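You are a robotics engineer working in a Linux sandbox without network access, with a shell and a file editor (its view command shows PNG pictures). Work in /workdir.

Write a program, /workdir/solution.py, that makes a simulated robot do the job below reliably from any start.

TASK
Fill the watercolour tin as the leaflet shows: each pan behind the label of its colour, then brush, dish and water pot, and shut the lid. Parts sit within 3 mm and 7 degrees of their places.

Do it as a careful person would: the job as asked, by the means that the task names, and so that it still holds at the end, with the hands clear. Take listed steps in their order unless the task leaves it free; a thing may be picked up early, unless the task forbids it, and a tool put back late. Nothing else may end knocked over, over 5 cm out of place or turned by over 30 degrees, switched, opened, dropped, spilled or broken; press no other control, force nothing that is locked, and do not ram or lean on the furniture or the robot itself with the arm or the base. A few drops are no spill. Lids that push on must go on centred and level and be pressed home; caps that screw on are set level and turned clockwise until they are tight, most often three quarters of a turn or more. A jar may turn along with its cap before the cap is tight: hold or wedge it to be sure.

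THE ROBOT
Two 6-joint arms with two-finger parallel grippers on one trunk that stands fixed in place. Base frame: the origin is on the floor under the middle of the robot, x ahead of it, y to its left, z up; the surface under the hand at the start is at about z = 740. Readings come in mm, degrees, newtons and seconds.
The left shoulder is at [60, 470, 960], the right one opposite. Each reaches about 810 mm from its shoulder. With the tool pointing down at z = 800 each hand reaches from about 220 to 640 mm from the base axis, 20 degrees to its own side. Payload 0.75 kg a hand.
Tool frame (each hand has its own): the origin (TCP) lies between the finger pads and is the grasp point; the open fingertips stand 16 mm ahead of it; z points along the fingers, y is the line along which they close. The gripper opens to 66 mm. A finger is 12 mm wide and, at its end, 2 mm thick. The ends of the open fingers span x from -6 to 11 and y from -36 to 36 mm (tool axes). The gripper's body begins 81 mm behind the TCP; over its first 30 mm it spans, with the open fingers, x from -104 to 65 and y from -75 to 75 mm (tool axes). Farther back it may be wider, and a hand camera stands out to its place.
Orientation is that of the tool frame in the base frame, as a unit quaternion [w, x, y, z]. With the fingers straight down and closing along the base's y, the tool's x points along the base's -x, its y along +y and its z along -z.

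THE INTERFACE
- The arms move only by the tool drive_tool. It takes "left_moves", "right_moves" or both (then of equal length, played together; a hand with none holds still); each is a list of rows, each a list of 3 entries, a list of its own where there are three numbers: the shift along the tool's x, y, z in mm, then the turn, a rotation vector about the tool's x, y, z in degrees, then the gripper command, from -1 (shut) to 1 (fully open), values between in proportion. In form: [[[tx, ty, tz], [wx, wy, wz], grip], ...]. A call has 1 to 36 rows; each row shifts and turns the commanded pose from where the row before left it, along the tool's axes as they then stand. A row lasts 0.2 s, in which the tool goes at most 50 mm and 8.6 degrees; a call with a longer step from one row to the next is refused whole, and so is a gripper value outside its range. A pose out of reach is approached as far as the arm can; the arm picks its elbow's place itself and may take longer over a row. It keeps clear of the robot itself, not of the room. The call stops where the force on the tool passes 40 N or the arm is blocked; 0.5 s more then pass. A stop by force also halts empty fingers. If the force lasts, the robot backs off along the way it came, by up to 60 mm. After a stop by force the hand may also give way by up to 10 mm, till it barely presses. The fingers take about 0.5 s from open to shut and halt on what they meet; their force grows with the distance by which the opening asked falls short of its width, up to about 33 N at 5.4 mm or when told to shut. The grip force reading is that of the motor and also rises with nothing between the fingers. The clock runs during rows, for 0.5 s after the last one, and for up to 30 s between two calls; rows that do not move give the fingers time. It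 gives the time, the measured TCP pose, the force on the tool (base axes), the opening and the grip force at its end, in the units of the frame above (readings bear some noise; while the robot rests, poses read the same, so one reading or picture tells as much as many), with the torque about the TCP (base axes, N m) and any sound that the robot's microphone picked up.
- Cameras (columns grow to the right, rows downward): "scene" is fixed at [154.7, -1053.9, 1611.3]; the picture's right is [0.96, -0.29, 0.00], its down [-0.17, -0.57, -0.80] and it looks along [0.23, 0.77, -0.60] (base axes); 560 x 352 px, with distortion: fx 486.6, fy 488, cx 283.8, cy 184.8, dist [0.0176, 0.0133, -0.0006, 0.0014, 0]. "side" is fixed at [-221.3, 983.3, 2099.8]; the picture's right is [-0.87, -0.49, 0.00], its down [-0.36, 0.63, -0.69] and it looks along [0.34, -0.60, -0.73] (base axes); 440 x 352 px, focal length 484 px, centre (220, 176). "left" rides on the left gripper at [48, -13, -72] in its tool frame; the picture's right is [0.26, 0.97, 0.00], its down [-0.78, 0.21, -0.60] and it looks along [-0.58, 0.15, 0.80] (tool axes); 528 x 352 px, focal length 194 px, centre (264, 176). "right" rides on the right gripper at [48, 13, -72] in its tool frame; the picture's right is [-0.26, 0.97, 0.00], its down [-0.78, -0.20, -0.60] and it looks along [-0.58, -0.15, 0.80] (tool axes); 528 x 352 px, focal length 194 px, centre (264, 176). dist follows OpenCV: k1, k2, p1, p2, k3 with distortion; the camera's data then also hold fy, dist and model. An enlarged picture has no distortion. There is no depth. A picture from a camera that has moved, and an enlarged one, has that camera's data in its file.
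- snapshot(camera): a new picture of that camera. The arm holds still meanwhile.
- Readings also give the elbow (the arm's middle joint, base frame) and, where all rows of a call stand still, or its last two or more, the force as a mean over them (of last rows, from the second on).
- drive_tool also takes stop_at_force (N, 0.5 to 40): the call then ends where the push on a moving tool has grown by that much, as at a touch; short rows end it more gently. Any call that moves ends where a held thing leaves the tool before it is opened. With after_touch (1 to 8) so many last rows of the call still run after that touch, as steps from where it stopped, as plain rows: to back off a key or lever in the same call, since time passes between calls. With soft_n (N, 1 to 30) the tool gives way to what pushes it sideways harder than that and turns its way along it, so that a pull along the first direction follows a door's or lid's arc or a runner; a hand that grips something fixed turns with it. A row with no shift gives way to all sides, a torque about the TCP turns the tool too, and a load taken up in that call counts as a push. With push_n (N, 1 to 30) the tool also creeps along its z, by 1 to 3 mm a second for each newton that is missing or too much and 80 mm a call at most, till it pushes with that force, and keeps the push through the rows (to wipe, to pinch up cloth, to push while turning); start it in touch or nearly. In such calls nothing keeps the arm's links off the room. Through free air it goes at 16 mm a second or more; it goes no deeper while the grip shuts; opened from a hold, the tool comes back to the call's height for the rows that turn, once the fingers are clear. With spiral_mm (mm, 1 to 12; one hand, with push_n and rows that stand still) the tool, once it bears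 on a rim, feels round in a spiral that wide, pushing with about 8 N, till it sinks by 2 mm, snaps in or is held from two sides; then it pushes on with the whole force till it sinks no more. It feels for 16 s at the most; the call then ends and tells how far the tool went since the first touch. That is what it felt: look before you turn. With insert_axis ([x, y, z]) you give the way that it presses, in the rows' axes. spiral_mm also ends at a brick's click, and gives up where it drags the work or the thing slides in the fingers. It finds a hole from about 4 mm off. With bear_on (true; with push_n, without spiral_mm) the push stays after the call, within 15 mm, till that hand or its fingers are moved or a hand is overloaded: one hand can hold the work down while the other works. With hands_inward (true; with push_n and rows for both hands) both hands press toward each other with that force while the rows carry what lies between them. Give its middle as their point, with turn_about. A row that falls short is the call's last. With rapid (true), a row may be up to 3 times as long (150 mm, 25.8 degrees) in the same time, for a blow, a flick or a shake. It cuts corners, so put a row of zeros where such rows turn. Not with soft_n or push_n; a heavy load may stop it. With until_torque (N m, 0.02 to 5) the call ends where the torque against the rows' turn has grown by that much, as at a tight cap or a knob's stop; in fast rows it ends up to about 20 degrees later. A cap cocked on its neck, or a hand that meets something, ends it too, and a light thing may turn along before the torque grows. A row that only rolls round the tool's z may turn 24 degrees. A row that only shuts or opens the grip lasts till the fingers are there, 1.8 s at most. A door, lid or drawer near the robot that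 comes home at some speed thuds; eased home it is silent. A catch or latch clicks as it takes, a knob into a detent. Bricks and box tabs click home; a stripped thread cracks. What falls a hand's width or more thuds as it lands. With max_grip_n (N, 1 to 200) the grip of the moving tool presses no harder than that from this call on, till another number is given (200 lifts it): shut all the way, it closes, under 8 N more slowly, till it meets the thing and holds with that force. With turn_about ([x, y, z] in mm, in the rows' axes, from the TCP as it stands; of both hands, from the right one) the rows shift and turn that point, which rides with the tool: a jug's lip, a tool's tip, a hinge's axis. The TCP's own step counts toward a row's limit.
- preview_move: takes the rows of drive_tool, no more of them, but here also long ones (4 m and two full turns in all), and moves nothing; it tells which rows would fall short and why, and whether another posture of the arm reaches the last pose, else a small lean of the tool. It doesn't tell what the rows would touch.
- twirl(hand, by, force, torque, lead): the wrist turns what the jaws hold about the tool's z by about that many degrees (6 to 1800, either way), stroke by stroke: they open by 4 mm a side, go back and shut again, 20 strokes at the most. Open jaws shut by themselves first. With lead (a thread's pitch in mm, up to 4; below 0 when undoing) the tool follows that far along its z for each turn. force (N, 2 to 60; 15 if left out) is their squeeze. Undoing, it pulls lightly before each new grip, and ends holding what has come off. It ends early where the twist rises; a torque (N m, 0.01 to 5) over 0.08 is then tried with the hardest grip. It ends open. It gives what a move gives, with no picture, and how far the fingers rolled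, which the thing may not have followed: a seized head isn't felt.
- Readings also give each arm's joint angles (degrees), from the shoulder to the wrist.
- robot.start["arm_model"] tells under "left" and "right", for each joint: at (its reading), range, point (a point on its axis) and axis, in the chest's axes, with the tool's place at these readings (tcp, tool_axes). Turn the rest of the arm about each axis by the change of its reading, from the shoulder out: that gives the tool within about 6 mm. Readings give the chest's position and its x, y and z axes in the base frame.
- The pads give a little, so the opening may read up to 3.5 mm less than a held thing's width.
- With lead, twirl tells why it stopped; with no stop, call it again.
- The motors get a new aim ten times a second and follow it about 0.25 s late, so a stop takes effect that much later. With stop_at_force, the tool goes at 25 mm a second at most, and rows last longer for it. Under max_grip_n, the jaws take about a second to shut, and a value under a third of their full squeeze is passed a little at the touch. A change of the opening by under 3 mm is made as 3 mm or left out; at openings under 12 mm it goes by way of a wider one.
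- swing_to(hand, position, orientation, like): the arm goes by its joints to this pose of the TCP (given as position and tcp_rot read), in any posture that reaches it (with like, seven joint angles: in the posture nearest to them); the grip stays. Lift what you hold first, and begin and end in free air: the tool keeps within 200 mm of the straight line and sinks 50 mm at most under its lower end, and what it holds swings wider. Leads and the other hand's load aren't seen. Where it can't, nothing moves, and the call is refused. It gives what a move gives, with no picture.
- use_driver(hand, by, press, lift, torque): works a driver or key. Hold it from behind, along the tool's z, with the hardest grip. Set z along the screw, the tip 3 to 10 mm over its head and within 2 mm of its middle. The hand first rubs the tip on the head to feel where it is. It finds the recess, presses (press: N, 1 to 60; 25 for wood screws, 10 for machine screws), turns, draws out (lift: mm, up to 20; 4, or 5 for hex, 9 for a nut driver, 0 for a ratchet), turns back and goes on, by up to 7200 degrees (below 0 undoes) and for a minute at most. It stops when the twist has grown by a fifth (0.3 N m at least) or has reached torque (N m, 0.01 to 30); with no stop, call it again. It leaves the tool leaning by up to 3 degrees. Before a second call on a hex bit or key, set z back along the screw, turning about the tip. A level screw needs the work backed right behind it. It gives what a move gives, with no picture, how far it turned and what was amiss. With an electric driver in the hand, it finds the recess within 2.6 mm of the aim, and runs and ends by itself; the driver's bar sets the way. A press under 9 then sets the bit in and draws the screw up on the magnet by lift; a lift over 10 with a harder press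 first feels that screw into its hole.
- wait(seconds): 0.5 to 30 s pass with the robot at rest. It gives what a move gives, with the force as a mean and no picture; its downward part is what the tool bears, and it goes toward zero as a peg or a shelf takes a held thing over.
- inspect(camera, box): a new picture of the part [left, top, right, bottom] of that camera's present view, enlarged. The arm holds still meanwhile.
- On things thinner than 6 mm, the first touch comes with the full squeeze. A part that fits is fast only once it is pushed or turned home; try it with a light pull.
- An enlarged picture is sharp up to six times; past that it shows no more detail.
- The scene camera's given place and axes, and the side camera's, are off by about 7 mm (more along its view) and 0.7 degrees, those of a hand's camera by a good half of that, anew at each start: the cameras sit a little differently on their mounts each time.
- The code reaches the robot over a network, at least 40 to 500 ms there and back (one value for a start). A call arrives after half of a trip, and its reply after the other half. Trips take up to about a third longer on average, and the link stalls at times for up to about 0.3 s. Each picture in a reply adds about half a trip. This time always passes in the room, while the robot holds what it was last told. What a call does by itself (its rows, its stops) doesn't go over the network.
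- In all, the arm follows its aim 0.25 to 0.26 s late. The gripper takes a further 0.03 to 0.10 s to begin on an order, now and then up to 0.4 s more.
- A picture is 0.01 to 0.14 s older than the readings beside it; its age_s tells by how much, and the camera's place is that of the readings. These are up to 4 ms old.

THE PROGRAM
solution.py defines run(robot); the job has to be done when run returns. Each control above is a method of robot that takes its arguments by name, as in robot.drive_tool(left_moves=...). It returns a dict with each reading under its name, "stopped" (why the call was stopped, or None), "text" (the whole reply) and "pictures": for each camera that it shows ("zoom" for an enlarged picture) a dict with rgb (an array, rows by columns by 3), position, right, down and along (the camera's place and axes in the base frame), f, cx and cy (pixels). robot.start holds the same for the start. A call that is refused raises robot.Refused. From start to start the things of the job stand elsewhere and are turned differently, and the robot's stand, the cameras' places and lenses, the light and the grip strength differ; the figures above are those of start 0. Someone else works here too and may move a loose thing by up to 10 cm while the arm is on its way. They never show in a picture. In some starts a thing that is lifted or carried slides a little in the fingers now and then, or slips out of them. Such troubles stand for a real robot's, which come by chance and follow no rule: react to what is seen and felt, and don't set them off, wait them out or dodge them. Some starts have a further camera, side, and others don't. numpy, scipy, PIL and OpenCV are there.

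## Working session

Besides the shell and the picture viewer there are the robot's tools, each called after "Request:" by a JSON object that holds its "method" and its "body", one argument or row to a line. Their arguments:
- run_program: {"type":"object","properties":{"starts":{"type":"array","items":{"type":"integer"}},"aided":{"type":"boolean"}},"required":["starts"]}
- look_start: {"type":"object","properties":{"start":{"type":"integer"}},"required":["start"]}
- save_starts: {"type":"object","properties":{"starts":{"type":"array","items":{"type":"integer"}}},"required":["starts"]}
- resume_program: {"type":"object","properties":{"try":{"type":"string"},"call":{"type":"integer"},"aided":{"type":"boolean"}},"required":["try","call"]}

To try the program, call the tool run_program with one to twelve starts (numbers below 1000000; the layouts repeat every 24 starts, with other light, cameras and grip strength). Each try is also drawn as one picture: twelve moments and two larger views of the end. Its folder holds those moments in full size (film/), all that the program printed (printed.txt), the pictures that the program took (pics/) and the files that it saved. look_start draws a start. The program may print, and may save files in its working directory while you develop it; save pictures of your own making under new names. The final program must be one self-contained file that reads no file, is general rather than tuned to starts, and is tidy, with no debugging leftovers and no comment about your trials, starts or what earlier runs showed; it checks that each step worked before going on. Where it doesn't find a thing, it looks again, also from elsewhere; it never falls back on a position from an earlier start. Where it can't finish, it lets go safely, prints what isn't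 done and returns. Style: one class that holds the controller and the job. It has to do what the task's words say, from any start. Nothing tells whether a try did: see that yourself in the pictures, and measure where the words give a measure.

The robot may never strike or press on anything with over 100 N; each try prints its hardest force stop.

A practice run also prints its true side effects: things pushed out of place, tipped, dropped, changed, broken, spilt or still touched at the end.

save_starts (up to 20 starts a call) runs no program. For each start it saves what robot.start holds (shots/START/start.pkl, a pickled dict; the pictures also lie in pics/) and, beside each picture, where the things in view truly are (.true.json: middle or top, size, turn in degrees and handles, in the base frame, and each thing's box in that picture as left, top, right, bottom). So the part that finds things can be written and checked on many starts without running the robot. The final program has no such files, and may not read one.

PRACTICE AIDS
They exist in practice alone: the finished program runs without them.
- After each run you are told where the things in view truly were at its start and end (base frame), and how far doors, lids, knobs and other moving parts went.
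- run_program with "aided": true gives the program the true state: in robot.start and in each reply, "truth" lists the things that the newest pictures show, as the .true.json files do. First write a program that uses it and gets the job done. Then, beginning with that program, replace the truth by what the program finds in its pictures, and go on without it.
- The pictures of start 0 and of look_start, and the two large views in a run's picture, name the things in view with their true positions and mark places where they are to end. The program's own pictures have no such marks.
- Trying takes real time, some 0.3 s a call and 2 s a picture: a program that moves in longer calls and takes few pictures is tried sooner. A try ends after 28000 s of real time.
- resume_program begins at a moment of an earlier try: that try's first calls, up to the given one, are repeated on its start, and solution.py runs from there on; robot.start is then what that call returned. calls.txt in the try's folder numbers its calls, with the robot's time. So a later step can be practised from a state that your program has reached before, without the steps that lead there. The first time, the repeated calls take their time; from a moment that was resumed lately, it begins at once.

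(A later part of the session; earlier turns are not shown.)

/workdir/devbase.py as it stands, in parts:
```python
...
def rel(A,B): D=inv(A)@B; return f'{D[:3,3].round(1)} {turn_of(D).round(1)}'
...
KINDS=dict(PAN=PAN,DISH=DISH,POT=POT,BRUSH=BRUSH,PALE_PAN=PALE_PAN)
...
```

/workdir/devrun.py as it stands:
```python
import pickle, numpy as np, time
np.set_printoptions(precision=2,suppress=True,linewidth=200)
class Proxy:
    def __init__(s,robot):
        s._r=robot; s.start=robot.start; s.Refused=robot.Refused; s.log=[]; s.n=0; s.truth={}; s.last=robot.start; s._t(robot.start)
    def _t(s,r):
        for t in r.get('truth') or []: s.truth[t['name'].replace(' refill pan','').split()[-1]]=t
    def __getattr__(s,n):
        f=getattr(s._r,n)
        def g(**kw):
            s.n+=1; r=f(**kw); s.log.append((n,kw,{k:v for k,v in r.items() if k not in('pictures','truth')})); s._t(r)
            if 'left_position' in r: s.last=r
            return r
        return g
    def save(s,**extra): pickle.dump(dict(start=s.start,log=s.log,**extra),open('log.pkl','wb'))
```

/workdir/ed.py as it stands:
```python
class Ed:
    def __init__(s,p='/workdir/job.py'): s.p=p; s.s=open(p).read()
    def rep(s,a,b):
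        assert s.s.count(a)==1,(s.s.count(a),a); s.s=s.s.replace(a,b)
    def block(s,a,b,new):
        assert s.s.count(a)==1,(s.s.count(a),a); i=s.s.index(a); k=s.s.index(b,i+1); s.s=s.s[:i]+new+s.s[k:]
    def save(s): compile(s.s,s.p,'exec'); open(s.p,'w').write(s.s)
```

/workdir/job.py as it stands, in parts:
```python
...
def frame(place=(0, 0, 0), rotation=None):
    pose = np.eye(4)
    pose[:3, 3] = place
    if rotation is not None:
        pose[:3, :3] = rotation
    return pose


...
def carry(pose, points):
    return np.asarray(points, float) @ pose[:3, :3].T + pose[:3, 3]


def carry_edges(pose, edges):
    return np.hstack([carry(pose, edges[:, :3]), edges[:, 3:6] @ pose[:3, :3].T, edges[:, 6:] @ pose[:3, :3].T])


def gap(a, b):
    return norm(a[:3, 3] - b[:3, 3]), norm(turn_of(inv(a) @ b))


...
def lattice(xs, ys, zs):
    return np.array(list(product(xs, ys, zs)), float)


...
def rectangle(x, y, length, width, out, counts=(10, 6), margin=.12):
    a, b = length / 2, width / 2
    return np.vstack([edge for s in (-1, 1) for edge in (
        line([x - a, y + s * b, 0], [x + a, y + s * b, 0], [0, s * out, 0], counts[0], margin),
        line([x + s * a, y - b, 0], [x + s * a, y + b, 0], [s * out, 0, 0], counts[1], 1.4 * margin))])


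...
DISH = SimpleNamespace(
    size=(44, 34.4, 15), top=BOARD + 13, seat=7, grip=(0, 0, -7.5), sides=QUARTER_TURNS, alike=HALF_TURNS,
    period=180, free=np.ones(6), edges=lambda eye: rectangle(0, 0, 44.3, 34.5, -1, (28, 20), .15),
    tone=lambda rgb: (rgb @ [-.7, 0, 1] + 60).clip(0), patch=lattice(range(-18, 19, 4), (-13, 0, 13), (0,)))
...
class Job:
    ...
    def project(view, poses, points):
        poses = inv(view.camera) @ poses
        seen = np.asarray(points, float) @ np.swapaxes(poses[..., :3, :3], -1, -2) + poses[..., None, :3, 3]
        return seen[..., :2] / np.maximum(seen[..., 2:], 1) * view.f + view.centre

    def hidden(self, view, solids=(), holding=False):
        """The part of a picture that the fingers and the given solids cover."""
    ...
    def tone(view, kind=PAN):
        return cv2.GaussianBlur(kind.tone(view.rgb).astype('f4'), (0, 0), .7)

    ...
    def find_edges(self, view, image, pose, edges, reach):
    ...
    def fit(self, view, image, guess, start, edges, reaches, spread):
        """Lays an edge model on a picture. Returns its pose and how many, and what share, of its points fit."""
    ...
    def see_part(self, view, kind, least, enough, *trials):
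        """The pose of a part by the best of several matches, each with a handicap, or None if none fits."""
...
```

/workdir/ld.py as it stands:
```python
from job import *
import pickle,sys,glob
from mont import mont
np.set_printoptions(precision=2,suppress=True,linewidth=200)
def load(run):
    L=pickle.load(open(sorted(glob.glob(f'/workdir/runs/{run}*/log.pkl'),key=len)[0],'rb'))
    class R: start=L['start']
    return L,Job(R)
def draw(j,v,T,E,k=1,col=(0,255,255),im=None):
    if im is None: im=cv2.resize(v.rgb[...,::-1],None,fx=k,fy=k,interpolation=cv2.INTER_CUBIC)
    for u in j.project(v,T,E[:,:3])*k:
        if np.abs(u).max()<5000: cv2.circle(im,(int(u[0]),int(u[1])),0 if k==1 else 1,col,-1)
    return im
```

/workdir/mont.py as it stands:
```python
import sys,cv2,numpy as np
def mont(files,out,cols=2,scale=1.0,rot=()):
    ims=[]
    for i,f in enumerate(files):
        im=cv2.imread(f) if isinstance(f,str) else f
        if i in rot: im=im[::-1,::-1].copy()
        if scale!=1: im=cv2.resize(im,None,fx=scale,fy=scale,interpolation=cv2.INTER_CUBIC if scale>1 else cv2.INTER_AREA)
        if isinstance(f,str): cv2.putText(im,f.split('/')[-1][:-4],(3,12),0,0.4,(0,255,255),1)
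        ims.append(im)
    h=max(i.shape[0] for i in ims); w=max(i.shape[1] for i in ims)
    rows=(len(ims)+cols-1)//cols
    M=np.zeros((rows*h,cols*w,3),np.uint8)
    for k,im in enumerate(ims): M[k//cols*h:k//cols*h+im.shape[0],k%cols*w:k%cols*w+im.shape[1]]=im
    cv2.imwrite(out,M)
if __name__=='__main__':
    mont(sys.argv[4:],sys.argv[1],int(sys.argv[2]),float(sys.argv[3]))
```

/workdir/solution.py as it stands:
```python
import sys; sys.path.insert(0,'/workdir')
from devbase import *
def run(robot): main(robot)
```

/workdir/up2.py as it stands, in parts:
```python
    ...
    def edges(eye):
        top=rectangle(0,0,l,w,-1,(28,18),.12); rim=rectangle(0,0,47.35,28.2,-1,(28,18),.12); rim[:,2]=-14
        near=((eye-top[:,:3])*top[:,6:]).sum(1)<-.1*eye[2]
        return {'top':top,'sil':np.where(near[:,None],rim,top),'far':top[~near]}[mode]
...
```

View /workdir/pics/m.png

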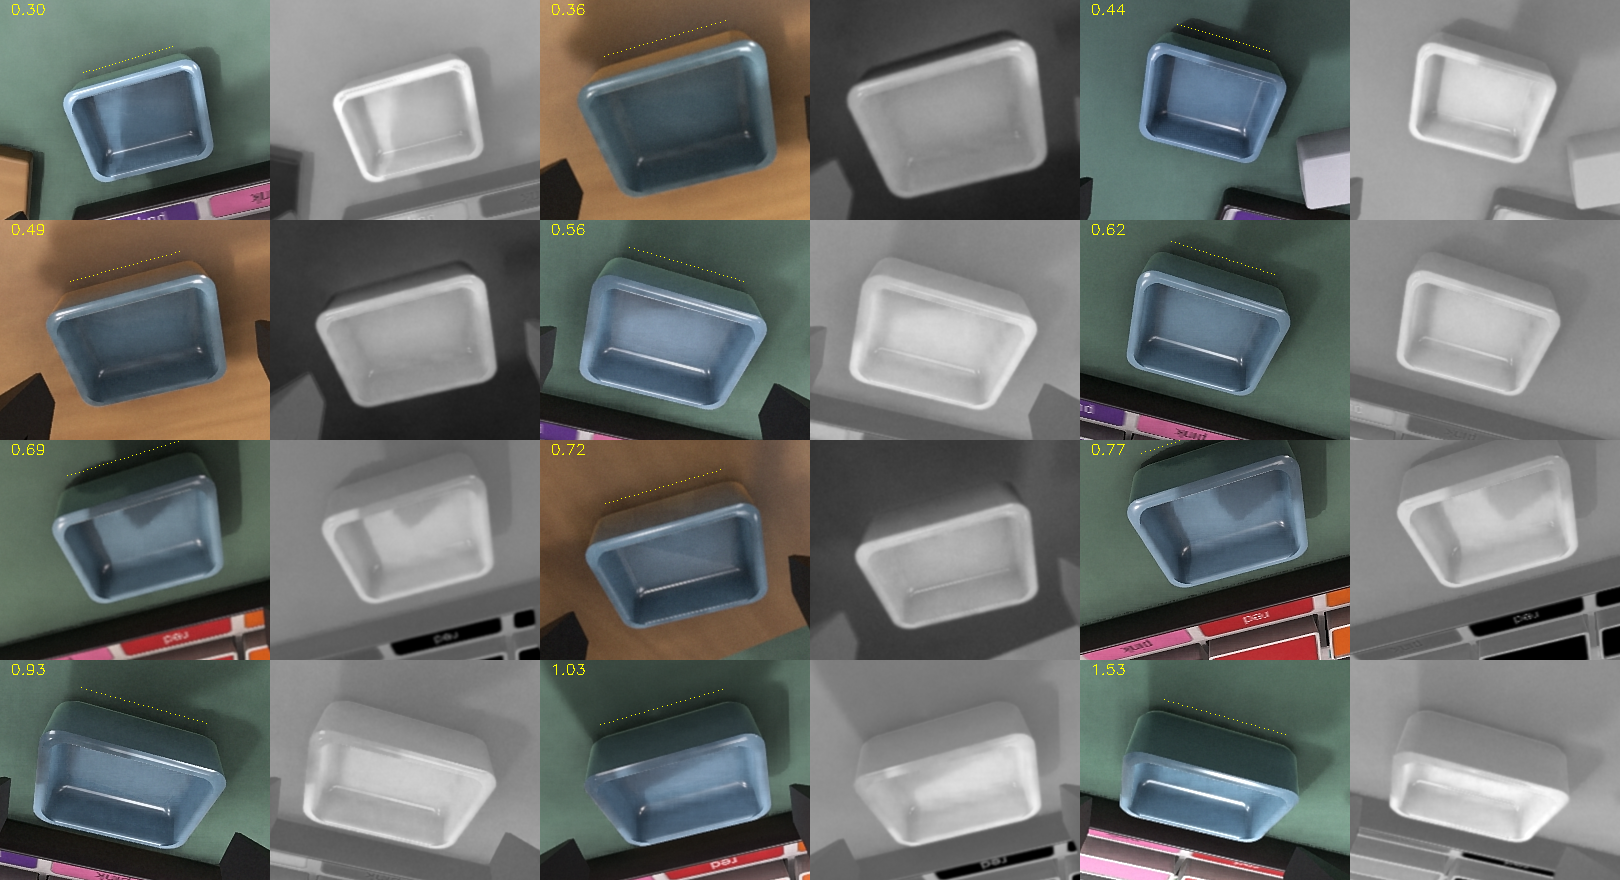

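```bash
cd /workdir; cat > dish3.py <<'E'
from ld import *
from devbase import rel
L,j=load('063_start46'); D=pickle.load(open('/tmp/dish.pkl','rb'))
rows=[]
for x in D:
    c=x['calls'][0]
    if c[5][1]<.9: continue
    v=x['view']; pose=c[5][0]; eye=carry(inv(pose),v.camera[:3,3]); image=j.tone(v,DISH)
    E=rectangle(0,0,44.3,34.5,-1,(28,20),.15); sl=((eye-E[:,:3])*-E[:,6:]).sum(1)/eye[2]
    if sl.max()<.5: continue
    e=E[sl>sl.max()-1e-3].copy(); e[:,2]=-11.5
    at,n,f=j.find_edges(v,image,pose,e,5)
    p=j.project(v,pose,e[:,:3]); q=j.project(v,pose,e[:,:3]-[0,0,1])
    rows.append((sl.max(),np.median((((at-p)*n).sum(1)/((q-p)*n).sum(1))[f]) if f.mean()>.5 else np.nan,f.mean(),c[4] is not None))
rows=np.array(rows)
for held in (0,1):
  for a in np.arange(.5,1.8,.15):
    m=(rows[:,0]>a)&(rows[:,0]<=a+.15)&(rows[:,3]==held)
    if m.sum(): print(held,round(a,2),m.sum(),rows[m,2].mean().round(2),11.5+np.nanpercentile(rows[m,1],[10,50,90]).round(2))
E
python3 dish3.py 2>&1 | grep -v -i warn
```

```text
0 0.5 23 0.76 [9.02 9.2  9.5 ]
0 0.65 31 0.96 [ 9.62  9.93 10.16]
0 0.8 10 0.92 [10.44 10.63 10.75]
0 0.95 16 0.96 [10.72 10.94 11.09]
0 1.1 5 1.0 [11.25 11.35 11.41]
0 1.4 2 1.0 [11.86 11.9  11.94]
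1 1.25 1 0.82 [11.43 11.43 11.43]
1 1.55 2 1.0 [11.91 11.94 11.96]
```

```bash
cd /workdir; cat > dish4.py <<'E'
from ld import *
from devbase import rel
L,j=load('063_start46'); D=pickle.load(open('/tmp/dish.pkl','rb'))
def dish_edges(eye):
    foot = carry_edges(frame([0, 0, -13.5]), rectangle(0, 0, 39.2, 29.4, -1, (28, 20), .15))
    steep = ((foot[:, :3] - eye) * foot[:, 6:]).sum(1) > .7 * (eye[2] + 13.5)
    return np.vstack([foot[steep], rectangle(0, 0, 44.3, 34.5, -1, (28, 20), .15)])
NEW=SimpleNamespace(**dict(vars(DISH),edges=dish_edges))
def go(x,kind):
    v=x['view']; _,_,guess,spread,pivot,r=x['calls'][0]
    if pivot is None:
        p=j.see_part(v,kind,.56,.6,(0,guess,spread),(.12,guess,[6,6,8,9,9,5]))
    else:
        loose=[.5,8,.5,4,.3,4]; hand=pivot
        p=j.see_part(v,kind,.5,.8,(0, guess, [.1, .3, .1, .2, .1, .2], hand),(.1, guess, [.1, .3, .1, 4, .1, .2], hand), (.15, guess, loose, hand),(.15, guess, loose, hand, slice(-64, None)))
    return p
n=0
for x in D:
    v=x['view']; guess=x['calls'][0][2]
    if len(dish_edges(carry(inv(guess),v.camera[:3,3])))==96: continue
    n+=1; a,b=go(x,DISH),go(x,NEW)
    if (a is None)!=(b is None) or a is not None and (gap(a,b)[0]>1 or gap(a,b)[1]>2):
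        f=lambda p:'None' if p is None else rel(guess,p)+f' z{p[2,3]:.1f}'
        print(x['run'],x['i'],x['tag'],'OLD',f(a),'NEW',f(b),flush=True)
print(n)
E
time python3 dish4.py
```

```text
053_start197 145 dish see_hold OLD [ 0.  -1.8  0.1] [2.4 0.1 0. ] z797.8 NEW [-0.  0.  0.] [-0.1 -0.  -0. ] z797.7
053_start199 146 dish see_hold OLD [-0.1 -2.6  0.4] [ 2.3  0.  -0. ] z782.8 NEW None
053_start199 149 dish see_hold OLD [ 0. -0.  0.] [-0. -0.  0.] z777.9 NEW None
054_start204 126 dish see_hold OLD [ 0.4 -0.   0.3] [-0.  -0.1 -0. ] z789.8 NEW [-0.8  0.   0.9] [ 0.  -0.1  0. ] z790.4
054_start204 127 dish see_hold OLD [-0.2 -0.  -0. ] [-0.  -0.1  0. ] z796.9 NEW [-1.5 -0.   0.5] [ 0.  -0.6 -0. ] z797.4
054_start204 132 dish see_hold OLD [ 0.  -0.   0.1] [-0. -0.  0.] z781.6 NEW None
054_start204 135 dish see_hold OLD [-0. -0.  0.] [-0.  0. -0.] z776.4 NEW None
054_start210 141 dish see_hold OLD [-0.   0.2  0.5] [ 1.  -0.1  0. ] z783.4 NEW None
054_start211 136 dish see_hold OLD [ 0.   0.1 -0. ] [-0. -0.  0.] z776.6 NEW None
056_start222 145 dish see_hold OLD None NEW [-0.1 -0.1 -8.8] [-0.1 -4.6 -0. ] z791.7
056_start223 150 dish see_hold OLD [-0.1 -2.6  0.3] [2.4 0.1 0. ] z780.2 NEW [-0.  -0.8  0.5] [-0.  0. -0.] z780.3
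056_start223 153 dish see_hold OLD [ 0. -0.  0.] [-0.1 -0.   0. ] z774.6 NEW [-0.   2.6 -0.1] [-1.8 -0.   0. ] z774.5
056_start223 155 dish see_hold OLD [ 0. -0.  0.] [-0.1 -0.   0. ] z777.0 NEW [ 0.   2.6 -0.1] [-1.7 -0.   0. ] z776.9
058_start247 144 dish see_hold OLD [-0.  -2.4  0.2] [ 2.6 -0.  -0. ] z780.8 NEW None
058_start256 153 dish see_hold OLD [-0.1 -0.3  0.3] [-1.1  0.1  0. ] z783.9 NEW None
058_start256 156 dish see_hold OLD [-0.  0. -0.] [-0.  0.  0.] z776.6 NEW [0.1 1.3 0.3] [ 0.5 -0.   0. ] z776.9
060_start20 159 dish see_hold OLD [-0.  -0.   0.1] [-0.1  0.  -0. ] z798.1 NEW [ 0.   6.3 -1.8] [-17.7   0.   -0. ] z796.3
063_start20 139 dish see_hold OLD [-0.   6.2 -3.7] [-10.4   0.    0.1] z787.6 NEW [-0.   0.9 -4.8] [1.1 0.  0.1] z786.5
063_start274 138 dish see_hold OLD [-0.  0. -0.] [-0. -0. -0.] z774.7 NEW None
063_start45 138 dish confirm OLD [-0.   0.  -0.2] [-0.  0.  0.] z766.2 NEW [-0.  -0.9  0.3] [-0.  -0.   0.1] z766.7
063_start45 139 dish see_hold OLD [-0.   5.4 -2. ] [-19.5   0.1   0.1] z796.8 NEW [-0.1 -1.3  0.1] [-3.   0.2  0.1] z798.9
063_start45 144 dish confirm OLD [ 0.1 -0.9  0.1] [ 0.1 -0.  -0. ] z757.5 NEW [0.3 1.6 0.3] [-2.5 -1.7  2.2] z757.7
063_start45 145 dish see_hold OLD [-0.   1.2 -0.7] [-3.3  0.1  0.1] z789.6 NEW None
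063_start46 150 dish see_hold OLD [-0.   5.  -0.7] [-16.3   0.    0.1] z788.3 NEW [-0.1 -0.9  0.8] [-0.9  0.1  0. ] z789.8
063_start46 159 dish see_hold OLD [ 0.  0. -0.] [-0.  0.  0.] z776.4 NEW None
063_start69 141 dish see_hold OLD [ 0.   4.3 -2.3] [-18.4  -0.    0. ] z794.5 NEW [-0.1 -0.9 -0.3] [-1.9  0.   0. ] z796.5
063_start70 128 dish see_hold OLD [-0. -0.  0.] [-0. -0. -0.] z801.8 NEW [ 0.   2.5 -4.1] [-21.1  -0.1  -0.1] z797.7
185
real	1m2.249s
user	1m1.001s
sys	0m3.684s
```

```bash
cd /workdir; cat > e1.py <<'E'
from ed import Ed
e=Ed()
e.rep('''def brush_edges(eye):''','''def dish_edges(eye):
    """The rim, and the foot of a wall that is seen at a steep slant."""
    foot = carry_edges(frame([0, 0, -13.5]), rectangle(0, 0, 39.2, 29.4, -1, (28, 20), .15))
    steep = ((foot[:, :3] - eye) * foot[:, 6:]).sum(1) > .7 * (eye[2] + 13.5)
    return np.vstack([foot[steep], rectangle(0, 0, 44.3, 34.5, -1, (28, 20), .15)])


def brush_edges(eye):''')
e.rep('''    period=180, free=np.ones(6), edges=lambda eye: rectangle(0, 0, 44.3, 34.5, -1, (28, 20), .15),
    tone=lambda rgb: (rgb @ [-.7, 0, 1] + 60).clip(0), patch=lattice(range(-18, 19, 4), (-13, 0, 13), (0,)))''',
'''    period=180, free=np.ones(6), edges=dish_edges, tone=lambda rgb: (rgb @ [-.7, 0, 1] + 60).clip(0),
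    patch=lattice(range(-18, 19, 4), (-13, 0, 13), (0,)))''')
e.rep('''        """The pose of a part near a guess and the share of its edges that fit. A held part turns about the pivot."""
        image, mask = self.tone(view, kind), self.hidden(view, holding=pivot is not None)
        spread = np.array(spread) * (kind.free if pivot is None else 1) + .01
        pivot = guess if pivot is None else pivot
''','''        """The pose of a part near a guess and the share of its edges that fit. A held part turns about the pivot,
        and seldom far."""
        held = pivot is not None
        image, mask = self.tone(view, kind), self.hidden(view, holding=held)
        spread, pivot = np.array(spread) * (1 if held else kind.free) + .01, pivot if held else guess
''')
e.rep('''guess, share * (hits >= 40)
''','''guess, share * (hits >= 40) - .01 * held * gap(pose, pivot)[1]
''')
e.rep('''        rests = [(np.eye(4), [.4, .4, .7, .7, .7, .5]),''','''        edges = edges[edges[:, 2] > -kind.seat]
        rests = [(np.eye(4), [.4, .4, .7, .7, .7, .5]),''')
e.rep("np.clip(away, 14, 42)","np.clip(away, 14, 40)")
e.save()
E
python3 e1.py; awk 'length>120' job.py
cat > hold3.py <<'E'
from ld import *
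from devbase import rel, KINDS
L,j=load('063_start46'); D=pickle.load(open('/tmp/holds.pkl','rb'))
for x in D:
    v=x['view']; guess=x['guess']; a=x['chosen']; kind=KINDS[x['kind']]; hand=v.hand; loose=[.5,8,.5,4,.3,4]
    if kind is DISH:
        b=j.see_part(v,kind,.5,.8,(0, guess, [.1, .3, .1, .2, .1, .2], hand),(.1, guess, [.1, .3, .1, 4, .1, .2], hand), (.15, guess, loose, hand),(.15, guess, loose, hand, slice(-64, None)))
    else:
        best=(.5,None)
        for h,(p,s) in zip([0,.1,.15,.15],x['res']):
            s=s-h-.01*gap(p,guess)[1]
            if s>best[0]: best=(s,p)
        b=best[1]
    a=guess if a is None else a; b=guess if b is None else b
    if gap(a,b)[0]>1.2 or gap(a,b)[1]>2.5: print(x['run'],x['i'],x['name'],'OLD',rel(guess,a),'NEW',rel(guess,b),[round(r[1],2) for r in x['res']],flush=True)
E
time python3 hold3.py
```

```text
053_start193 20 blue OLD [ 1.2 -0.2  5.5] [0.1 3.  0.1] NEW [0. 0. 0.] [ 0. -0.  0.] [0.35, 0.36, 0.66, 0.63]
053_start197 145 dish OLD [ 0.  -1.8  0.1] [2.4 0.1 0. ] NEW [-0.  0.  0.] [-0.1 -0.  -0. ] [0.64, 0.59, 0.79, 0.67]
053_start199 146 dish OLD [-0.1 -2.6  0.4] [ 2.3  0.  -0. ] NEW [-0.  0. -0.] [ 0.  0. -0.] [0.0, 0.69, 0.83, 0.55]
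054_start196 35 teal OLD [ 0.3 -0.1 -0.4] [ 0.1 -3.6  0.1] NEW [-0. -0.  0.] [ 0.  0. -0.] [0.52, 0.53, 0.69, 0.55]
054_start204 126 dish OLD [ 0.4 -0.   0.3] [-0.  -0.1 -0. ] NEW [-0.8  0.   0.9] [ 0.  -0.1  0. ] [0.0, 0.62, 0.6, 0.59]
054_start204 127 dish OLD [-0.2 -0.  -0. ] [-0.  -0.1  0. ] NEW [-1.5 -0.   0.5] [ 0.  -0.6 -0. ] [0.0, 0.65, 0.68, 0.66]
054_start207 113 brush OLD [-0.   0.6 -1.6] [-0.  -1.2 -0.3] NEW [ 0.  0. -0.] [0. 0. 0.] [0.68, 0.68, 0.83, 0.58]
054_start216 118 purple OLD [0.7 0.2 0. ] [-0.1 -4.2 -0. ] NEW [0.4 0.2 0.8] [-0.1 -0.3  0. ] [0.49, 0.49, 0.68, 0.68]
054_start217 128 dish OLD [-0.1  0.3  0.1] [2.4 0.  0.1] NEW [-0.1 -0.2  0.2] [-1.   0.   0.1] [0.49, 0.71, 0.79, 0.79]Traceback (most recent call last):
  File "/workdir/hold3.py", line 5, in <module>
    v=x['view']; guess=x['guess']; a=x['chosen']; kind=KINDS[x['kind']]; hand=v.hand; loose=[.5,8,.5,4,.3,4]
                                                       ~~~~~^^^^^^^^^^^
KeyError: 'F'

real	0m22.918s
user	0m20.664s
sys	0m2.630s
```

```bash
cd /workdir; cat > e1.py <<'E'
from ed import Ed
e=Ed()
e.rep('''        return pose @ inv(pivot) @ guess, share * (hits >= 40) - .01 * held * gap(pose, pivot)[1]
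''','''        return pose @ inv(pivot) @ guess, share * (hits >= 40) - .015 * held * max(gap(pose, pivot)[1] - 4, 0)
''')
e.save()
E
python3 e1.py; awk 'length>120' job.py
sed -i "s/s=s-h-.01\*gap(p,guess)\[1\]/s=s-h-.015*max(gap(p,guess)[1]-4,0)/; s/^for x in D:/for x in [x for x in D if x['kind'] in KINDS]:/" hold3.py; time python3 hold3.py
```

```text
053_start197 145 dish OLD [ 0.  -1.8  0.1] [2.4 0.1 0. ] NEW [-0.  0.  0.] [-0.1 -0.  -0. ] [0.64, 0.59, 0.79, 0.67]
053_start199 146 dish OLD [-0.1 -2.6  0.4] [ 2.3  0.  -0. ] NEW [-0.  0. -0.] [ 0.  0. -0.] [0.0, 0.69, 0.83, 0.55]
054_start204 126 dish OLD [ 0.4 -0.   0.3] [-0.  -0.1 -0. ] NEW [-0.8  0.   0.9] [ 0.  -0.1  0. ] [0.0, 0.62, 0.6, 0.59]
054_start204 127 dish OLD [-0.2 -0.  -0. ] [-0.  -0.1  0. ] NEW [-1.5 -0.   0.5] [ 0.  -0.6 -0. ] [0.0, 0.65, 0.68, 0.66]
054_start216 118 purple OLD [0.7 0.2 0. ] [-0.1 -4.2 -0. ] NEW [0.4 0.2 0.8] [-0.1 -0.3  0. ] [0.49, 0.49, 0.68, 0.68]
054_start216 154 dish OLD [ 0.  0. -0.] [-0.1 -0.  -0. ] NEW [0.1 1.1 0.6] [ 0.1 -0.1 -0. ] [0.76, 0.75, 0.75, 0.75]
056_start222 145 dish OLD [0. 0. 0.] [ 0. -0. -0.] NEW [-0.1 -0.1 -8.8] [-0.1 -4.6 -0. ] [0.0, 0.0, 0.55, 0.0]
056_start223 150 dish OLD [-0.1 -2.6  0.4] [2.4 0.1 0. ] NEW [-0.  -0.8  0.5] [-0.  0. -0.] [0.0, 0.82, 0.88, 0.89]
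056_start223 153 dish OLD [ 0. -0.  0.] [-0.1 -0.   0. ] NEW [-0.   2.6 -0.1] [-1.8 -0.   0. ] [0.77, 0.78, 0.88, 0.86]
056_start223 155 dish OLD [ 0. -0.  0.] [-0.1 -0.   0. ] NEW [ 0.   2.6 -0.1] [-1.7 -0.   0. ] [0.77, 0.77, 0.85, 0.85]
056_start228 135 dish OLD [-0. -0.  0.] [-0.  0. -0.] NEW [-0.   1.2  0.6] [-0.9  0.   0. ] [0.61, 0.66, 0.69, 0.56]
058_start247 144 dish OLD [-0.  -2.4  0.2] [ 2.6 -0.  -0. ] NEW [-0.  0.  0.] [-0. -0. -0.] [0.5, 0.0, 0.8, 0.55]
058_start250 161 dish OLD [-0.  0. -0.] [-0.1  0.   0. ] NEW [0.1 1.6 0.9] [-0.2  0.   0. ] [0.69, 0.68, 0.8, 0.8]
058_start252 126 dish OLD [-2.9 -0.1 -1.8] [  0.  -12.4  -0. ] NEW [-0.  -0.1  0.5] [ 0.1 -0.6  0. ] [0.59, 0.62, 0.74, 0.75]
058_start253 167 dish OLD [ 0.   0.1 -3.5] [ 0.7 -0.1 -0.1] NEW [-0.   2.1 -2.9] [-5.3 -0.1 -0.1] [0.0, 0.42, 0.7, 0.79]
058_start256 156 dish OLD [-0.  0. -0.] [-0.  0.  0.] NEW [0.1 1.3 0.3] [ 0.5 -0.   0. ] [0.77, 0.78, 0.78, 0.78]
063_start20 139 dish OLD [-0.   6.2 -3.7] [-10.4   0.    0.1] NEW [-0.   0.9 -4.8] [1.1 0.  0.1] [0.0, 0.0, 0.72, 0.47]
063_start45 139 dish OLD [-0.   5.4 -1.9] [-19.5   0.1   0.1] NEW [-0.1 -1.3  0.1] [-3.   0.2  0.1] [0.48, 0.47, 0.68, 0.0]
063_start45 145 dish OLD [-0.   1.2 -0.7] [-3.3  0.1  0.1] NEW [0. 0. 0.] [ 0. -0.  0.] [0.52, 0.6, 0.8, 0.79]
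063_start46 33 teal OLD [ 7.6 -0.1 -1.6] [ 0.  -5.1 -0. ] NEW [ 0. -0.  0.] [ 0.  0. -0.] [0.51, 0.53, 0.66, 0.64]
063_start46 150 dish OLD [-0.   5.  -0.7] [-16.3   0.    0.1] NEW [-0.1 -0.9  0.8] [-0.9  0.1  0. ] [0.0, 0.55, 0.72, 0.72]
063_start69 141 dish OLD [ 0.   4.3 -2.3] [-18.4  -0.    0. ] NEW [-0.1 -0.9 -0.3] [-1.9  0.   0. ] [0.59, 0.58, 0.78, 0.72]
real	1m3.043s
user	0m56.287s
sys	0m5.082s
```

```bash
cd /workdir; sed -i 's/np.clip(away, 14, 40)/np.clip(away, 14, 42)/' job.py; diff job.py dev/job_v18.py; cp job.py dev/job_v19.py; cp job.py solution.py; rm -f /tmp/holds.pkl /tmp/dish.pkl; python3 -c "import solution"; python3 -c "print([(s,s%24) for s in range(404,416)])"
```

```text
127,133d126
< def dish_edges(eye):
<     """The rim, and the foot of a wall that is seen at a steep slant."""
<     foot = carry_edges(frame([0, 0, -13.5]), rectangle(0, 0, 39.2, 29.4, -1, (28, 20), .15))
<     steep = ((foot[:, :3] - eye) * foot[:, 6:]).sum(1) > .7 * (eye[2] + 13.5)
<     return np.vstack([foot[steep], rectangle(0, 0, 44.3, 34.5, -1, (28, 20), .15)])
< 
< 
240,241c233,234
<     period=180, free=np.ones(6), edges=dish_edges, tone=lambda rgb: (rgb @ [-.7, 0, 1] + 60).clip(0),
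<     patch=lattice(range(-18, 19, 4), (-13, 0, 13), (0,)))
---
>     period=180, free=np.ones(6), edges=lambda eye: rectangle(0, 0, 44.3, 34.5, -1, (28, 20), .15),
>     tone=lambda rgb: (rgb @ [-.7, 0, 1] + 60).clip(0), patch=lattice(range(-18, 19, 4), (-13, 0, 13), (0,)))
602,606c595,598
<         """The pose of a part near a guess and the share of its edges that fit. A held part turns about the pivot,
<         and seldom far."""
<         held = pivot is not None
<         image, mask = self.tone(view, kind), self.hidden(view, holding=held)
<         spread, pivot = np.array(spread) * (1 if held else kind.free) + .01, pivot if held else guess
---
>         """The pose of a part near a guess and the share of its edges that fit. A held part turns about the pivot."""
>         image, mask = self.tone(view, kind), self.hidden(view, holding=pivot is not None)
>         spread = np.array(spread) * (kind.free if pivot is None else 1) + .01
>         pivot = guess if pivot is None else pivot
613c605
<         return pose @ inv(pivot) @ guess, share * (hits >= 40) - .015 * held * max(gap(pose, pivot)[1] - 4, 0)
---
>         return pose @ inv(pivot) @ guess, share * (hits >= 40)
629d620
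<         edges = edges[edges[:, 2] > -kind.seat]
[(404, 20), (405, 21), (406, 22), (407, 23), (408, 0), (409, 1), (410, 2), (411, 3), (412, 4), (413, 5), (414, 6), (415, 7)]
```

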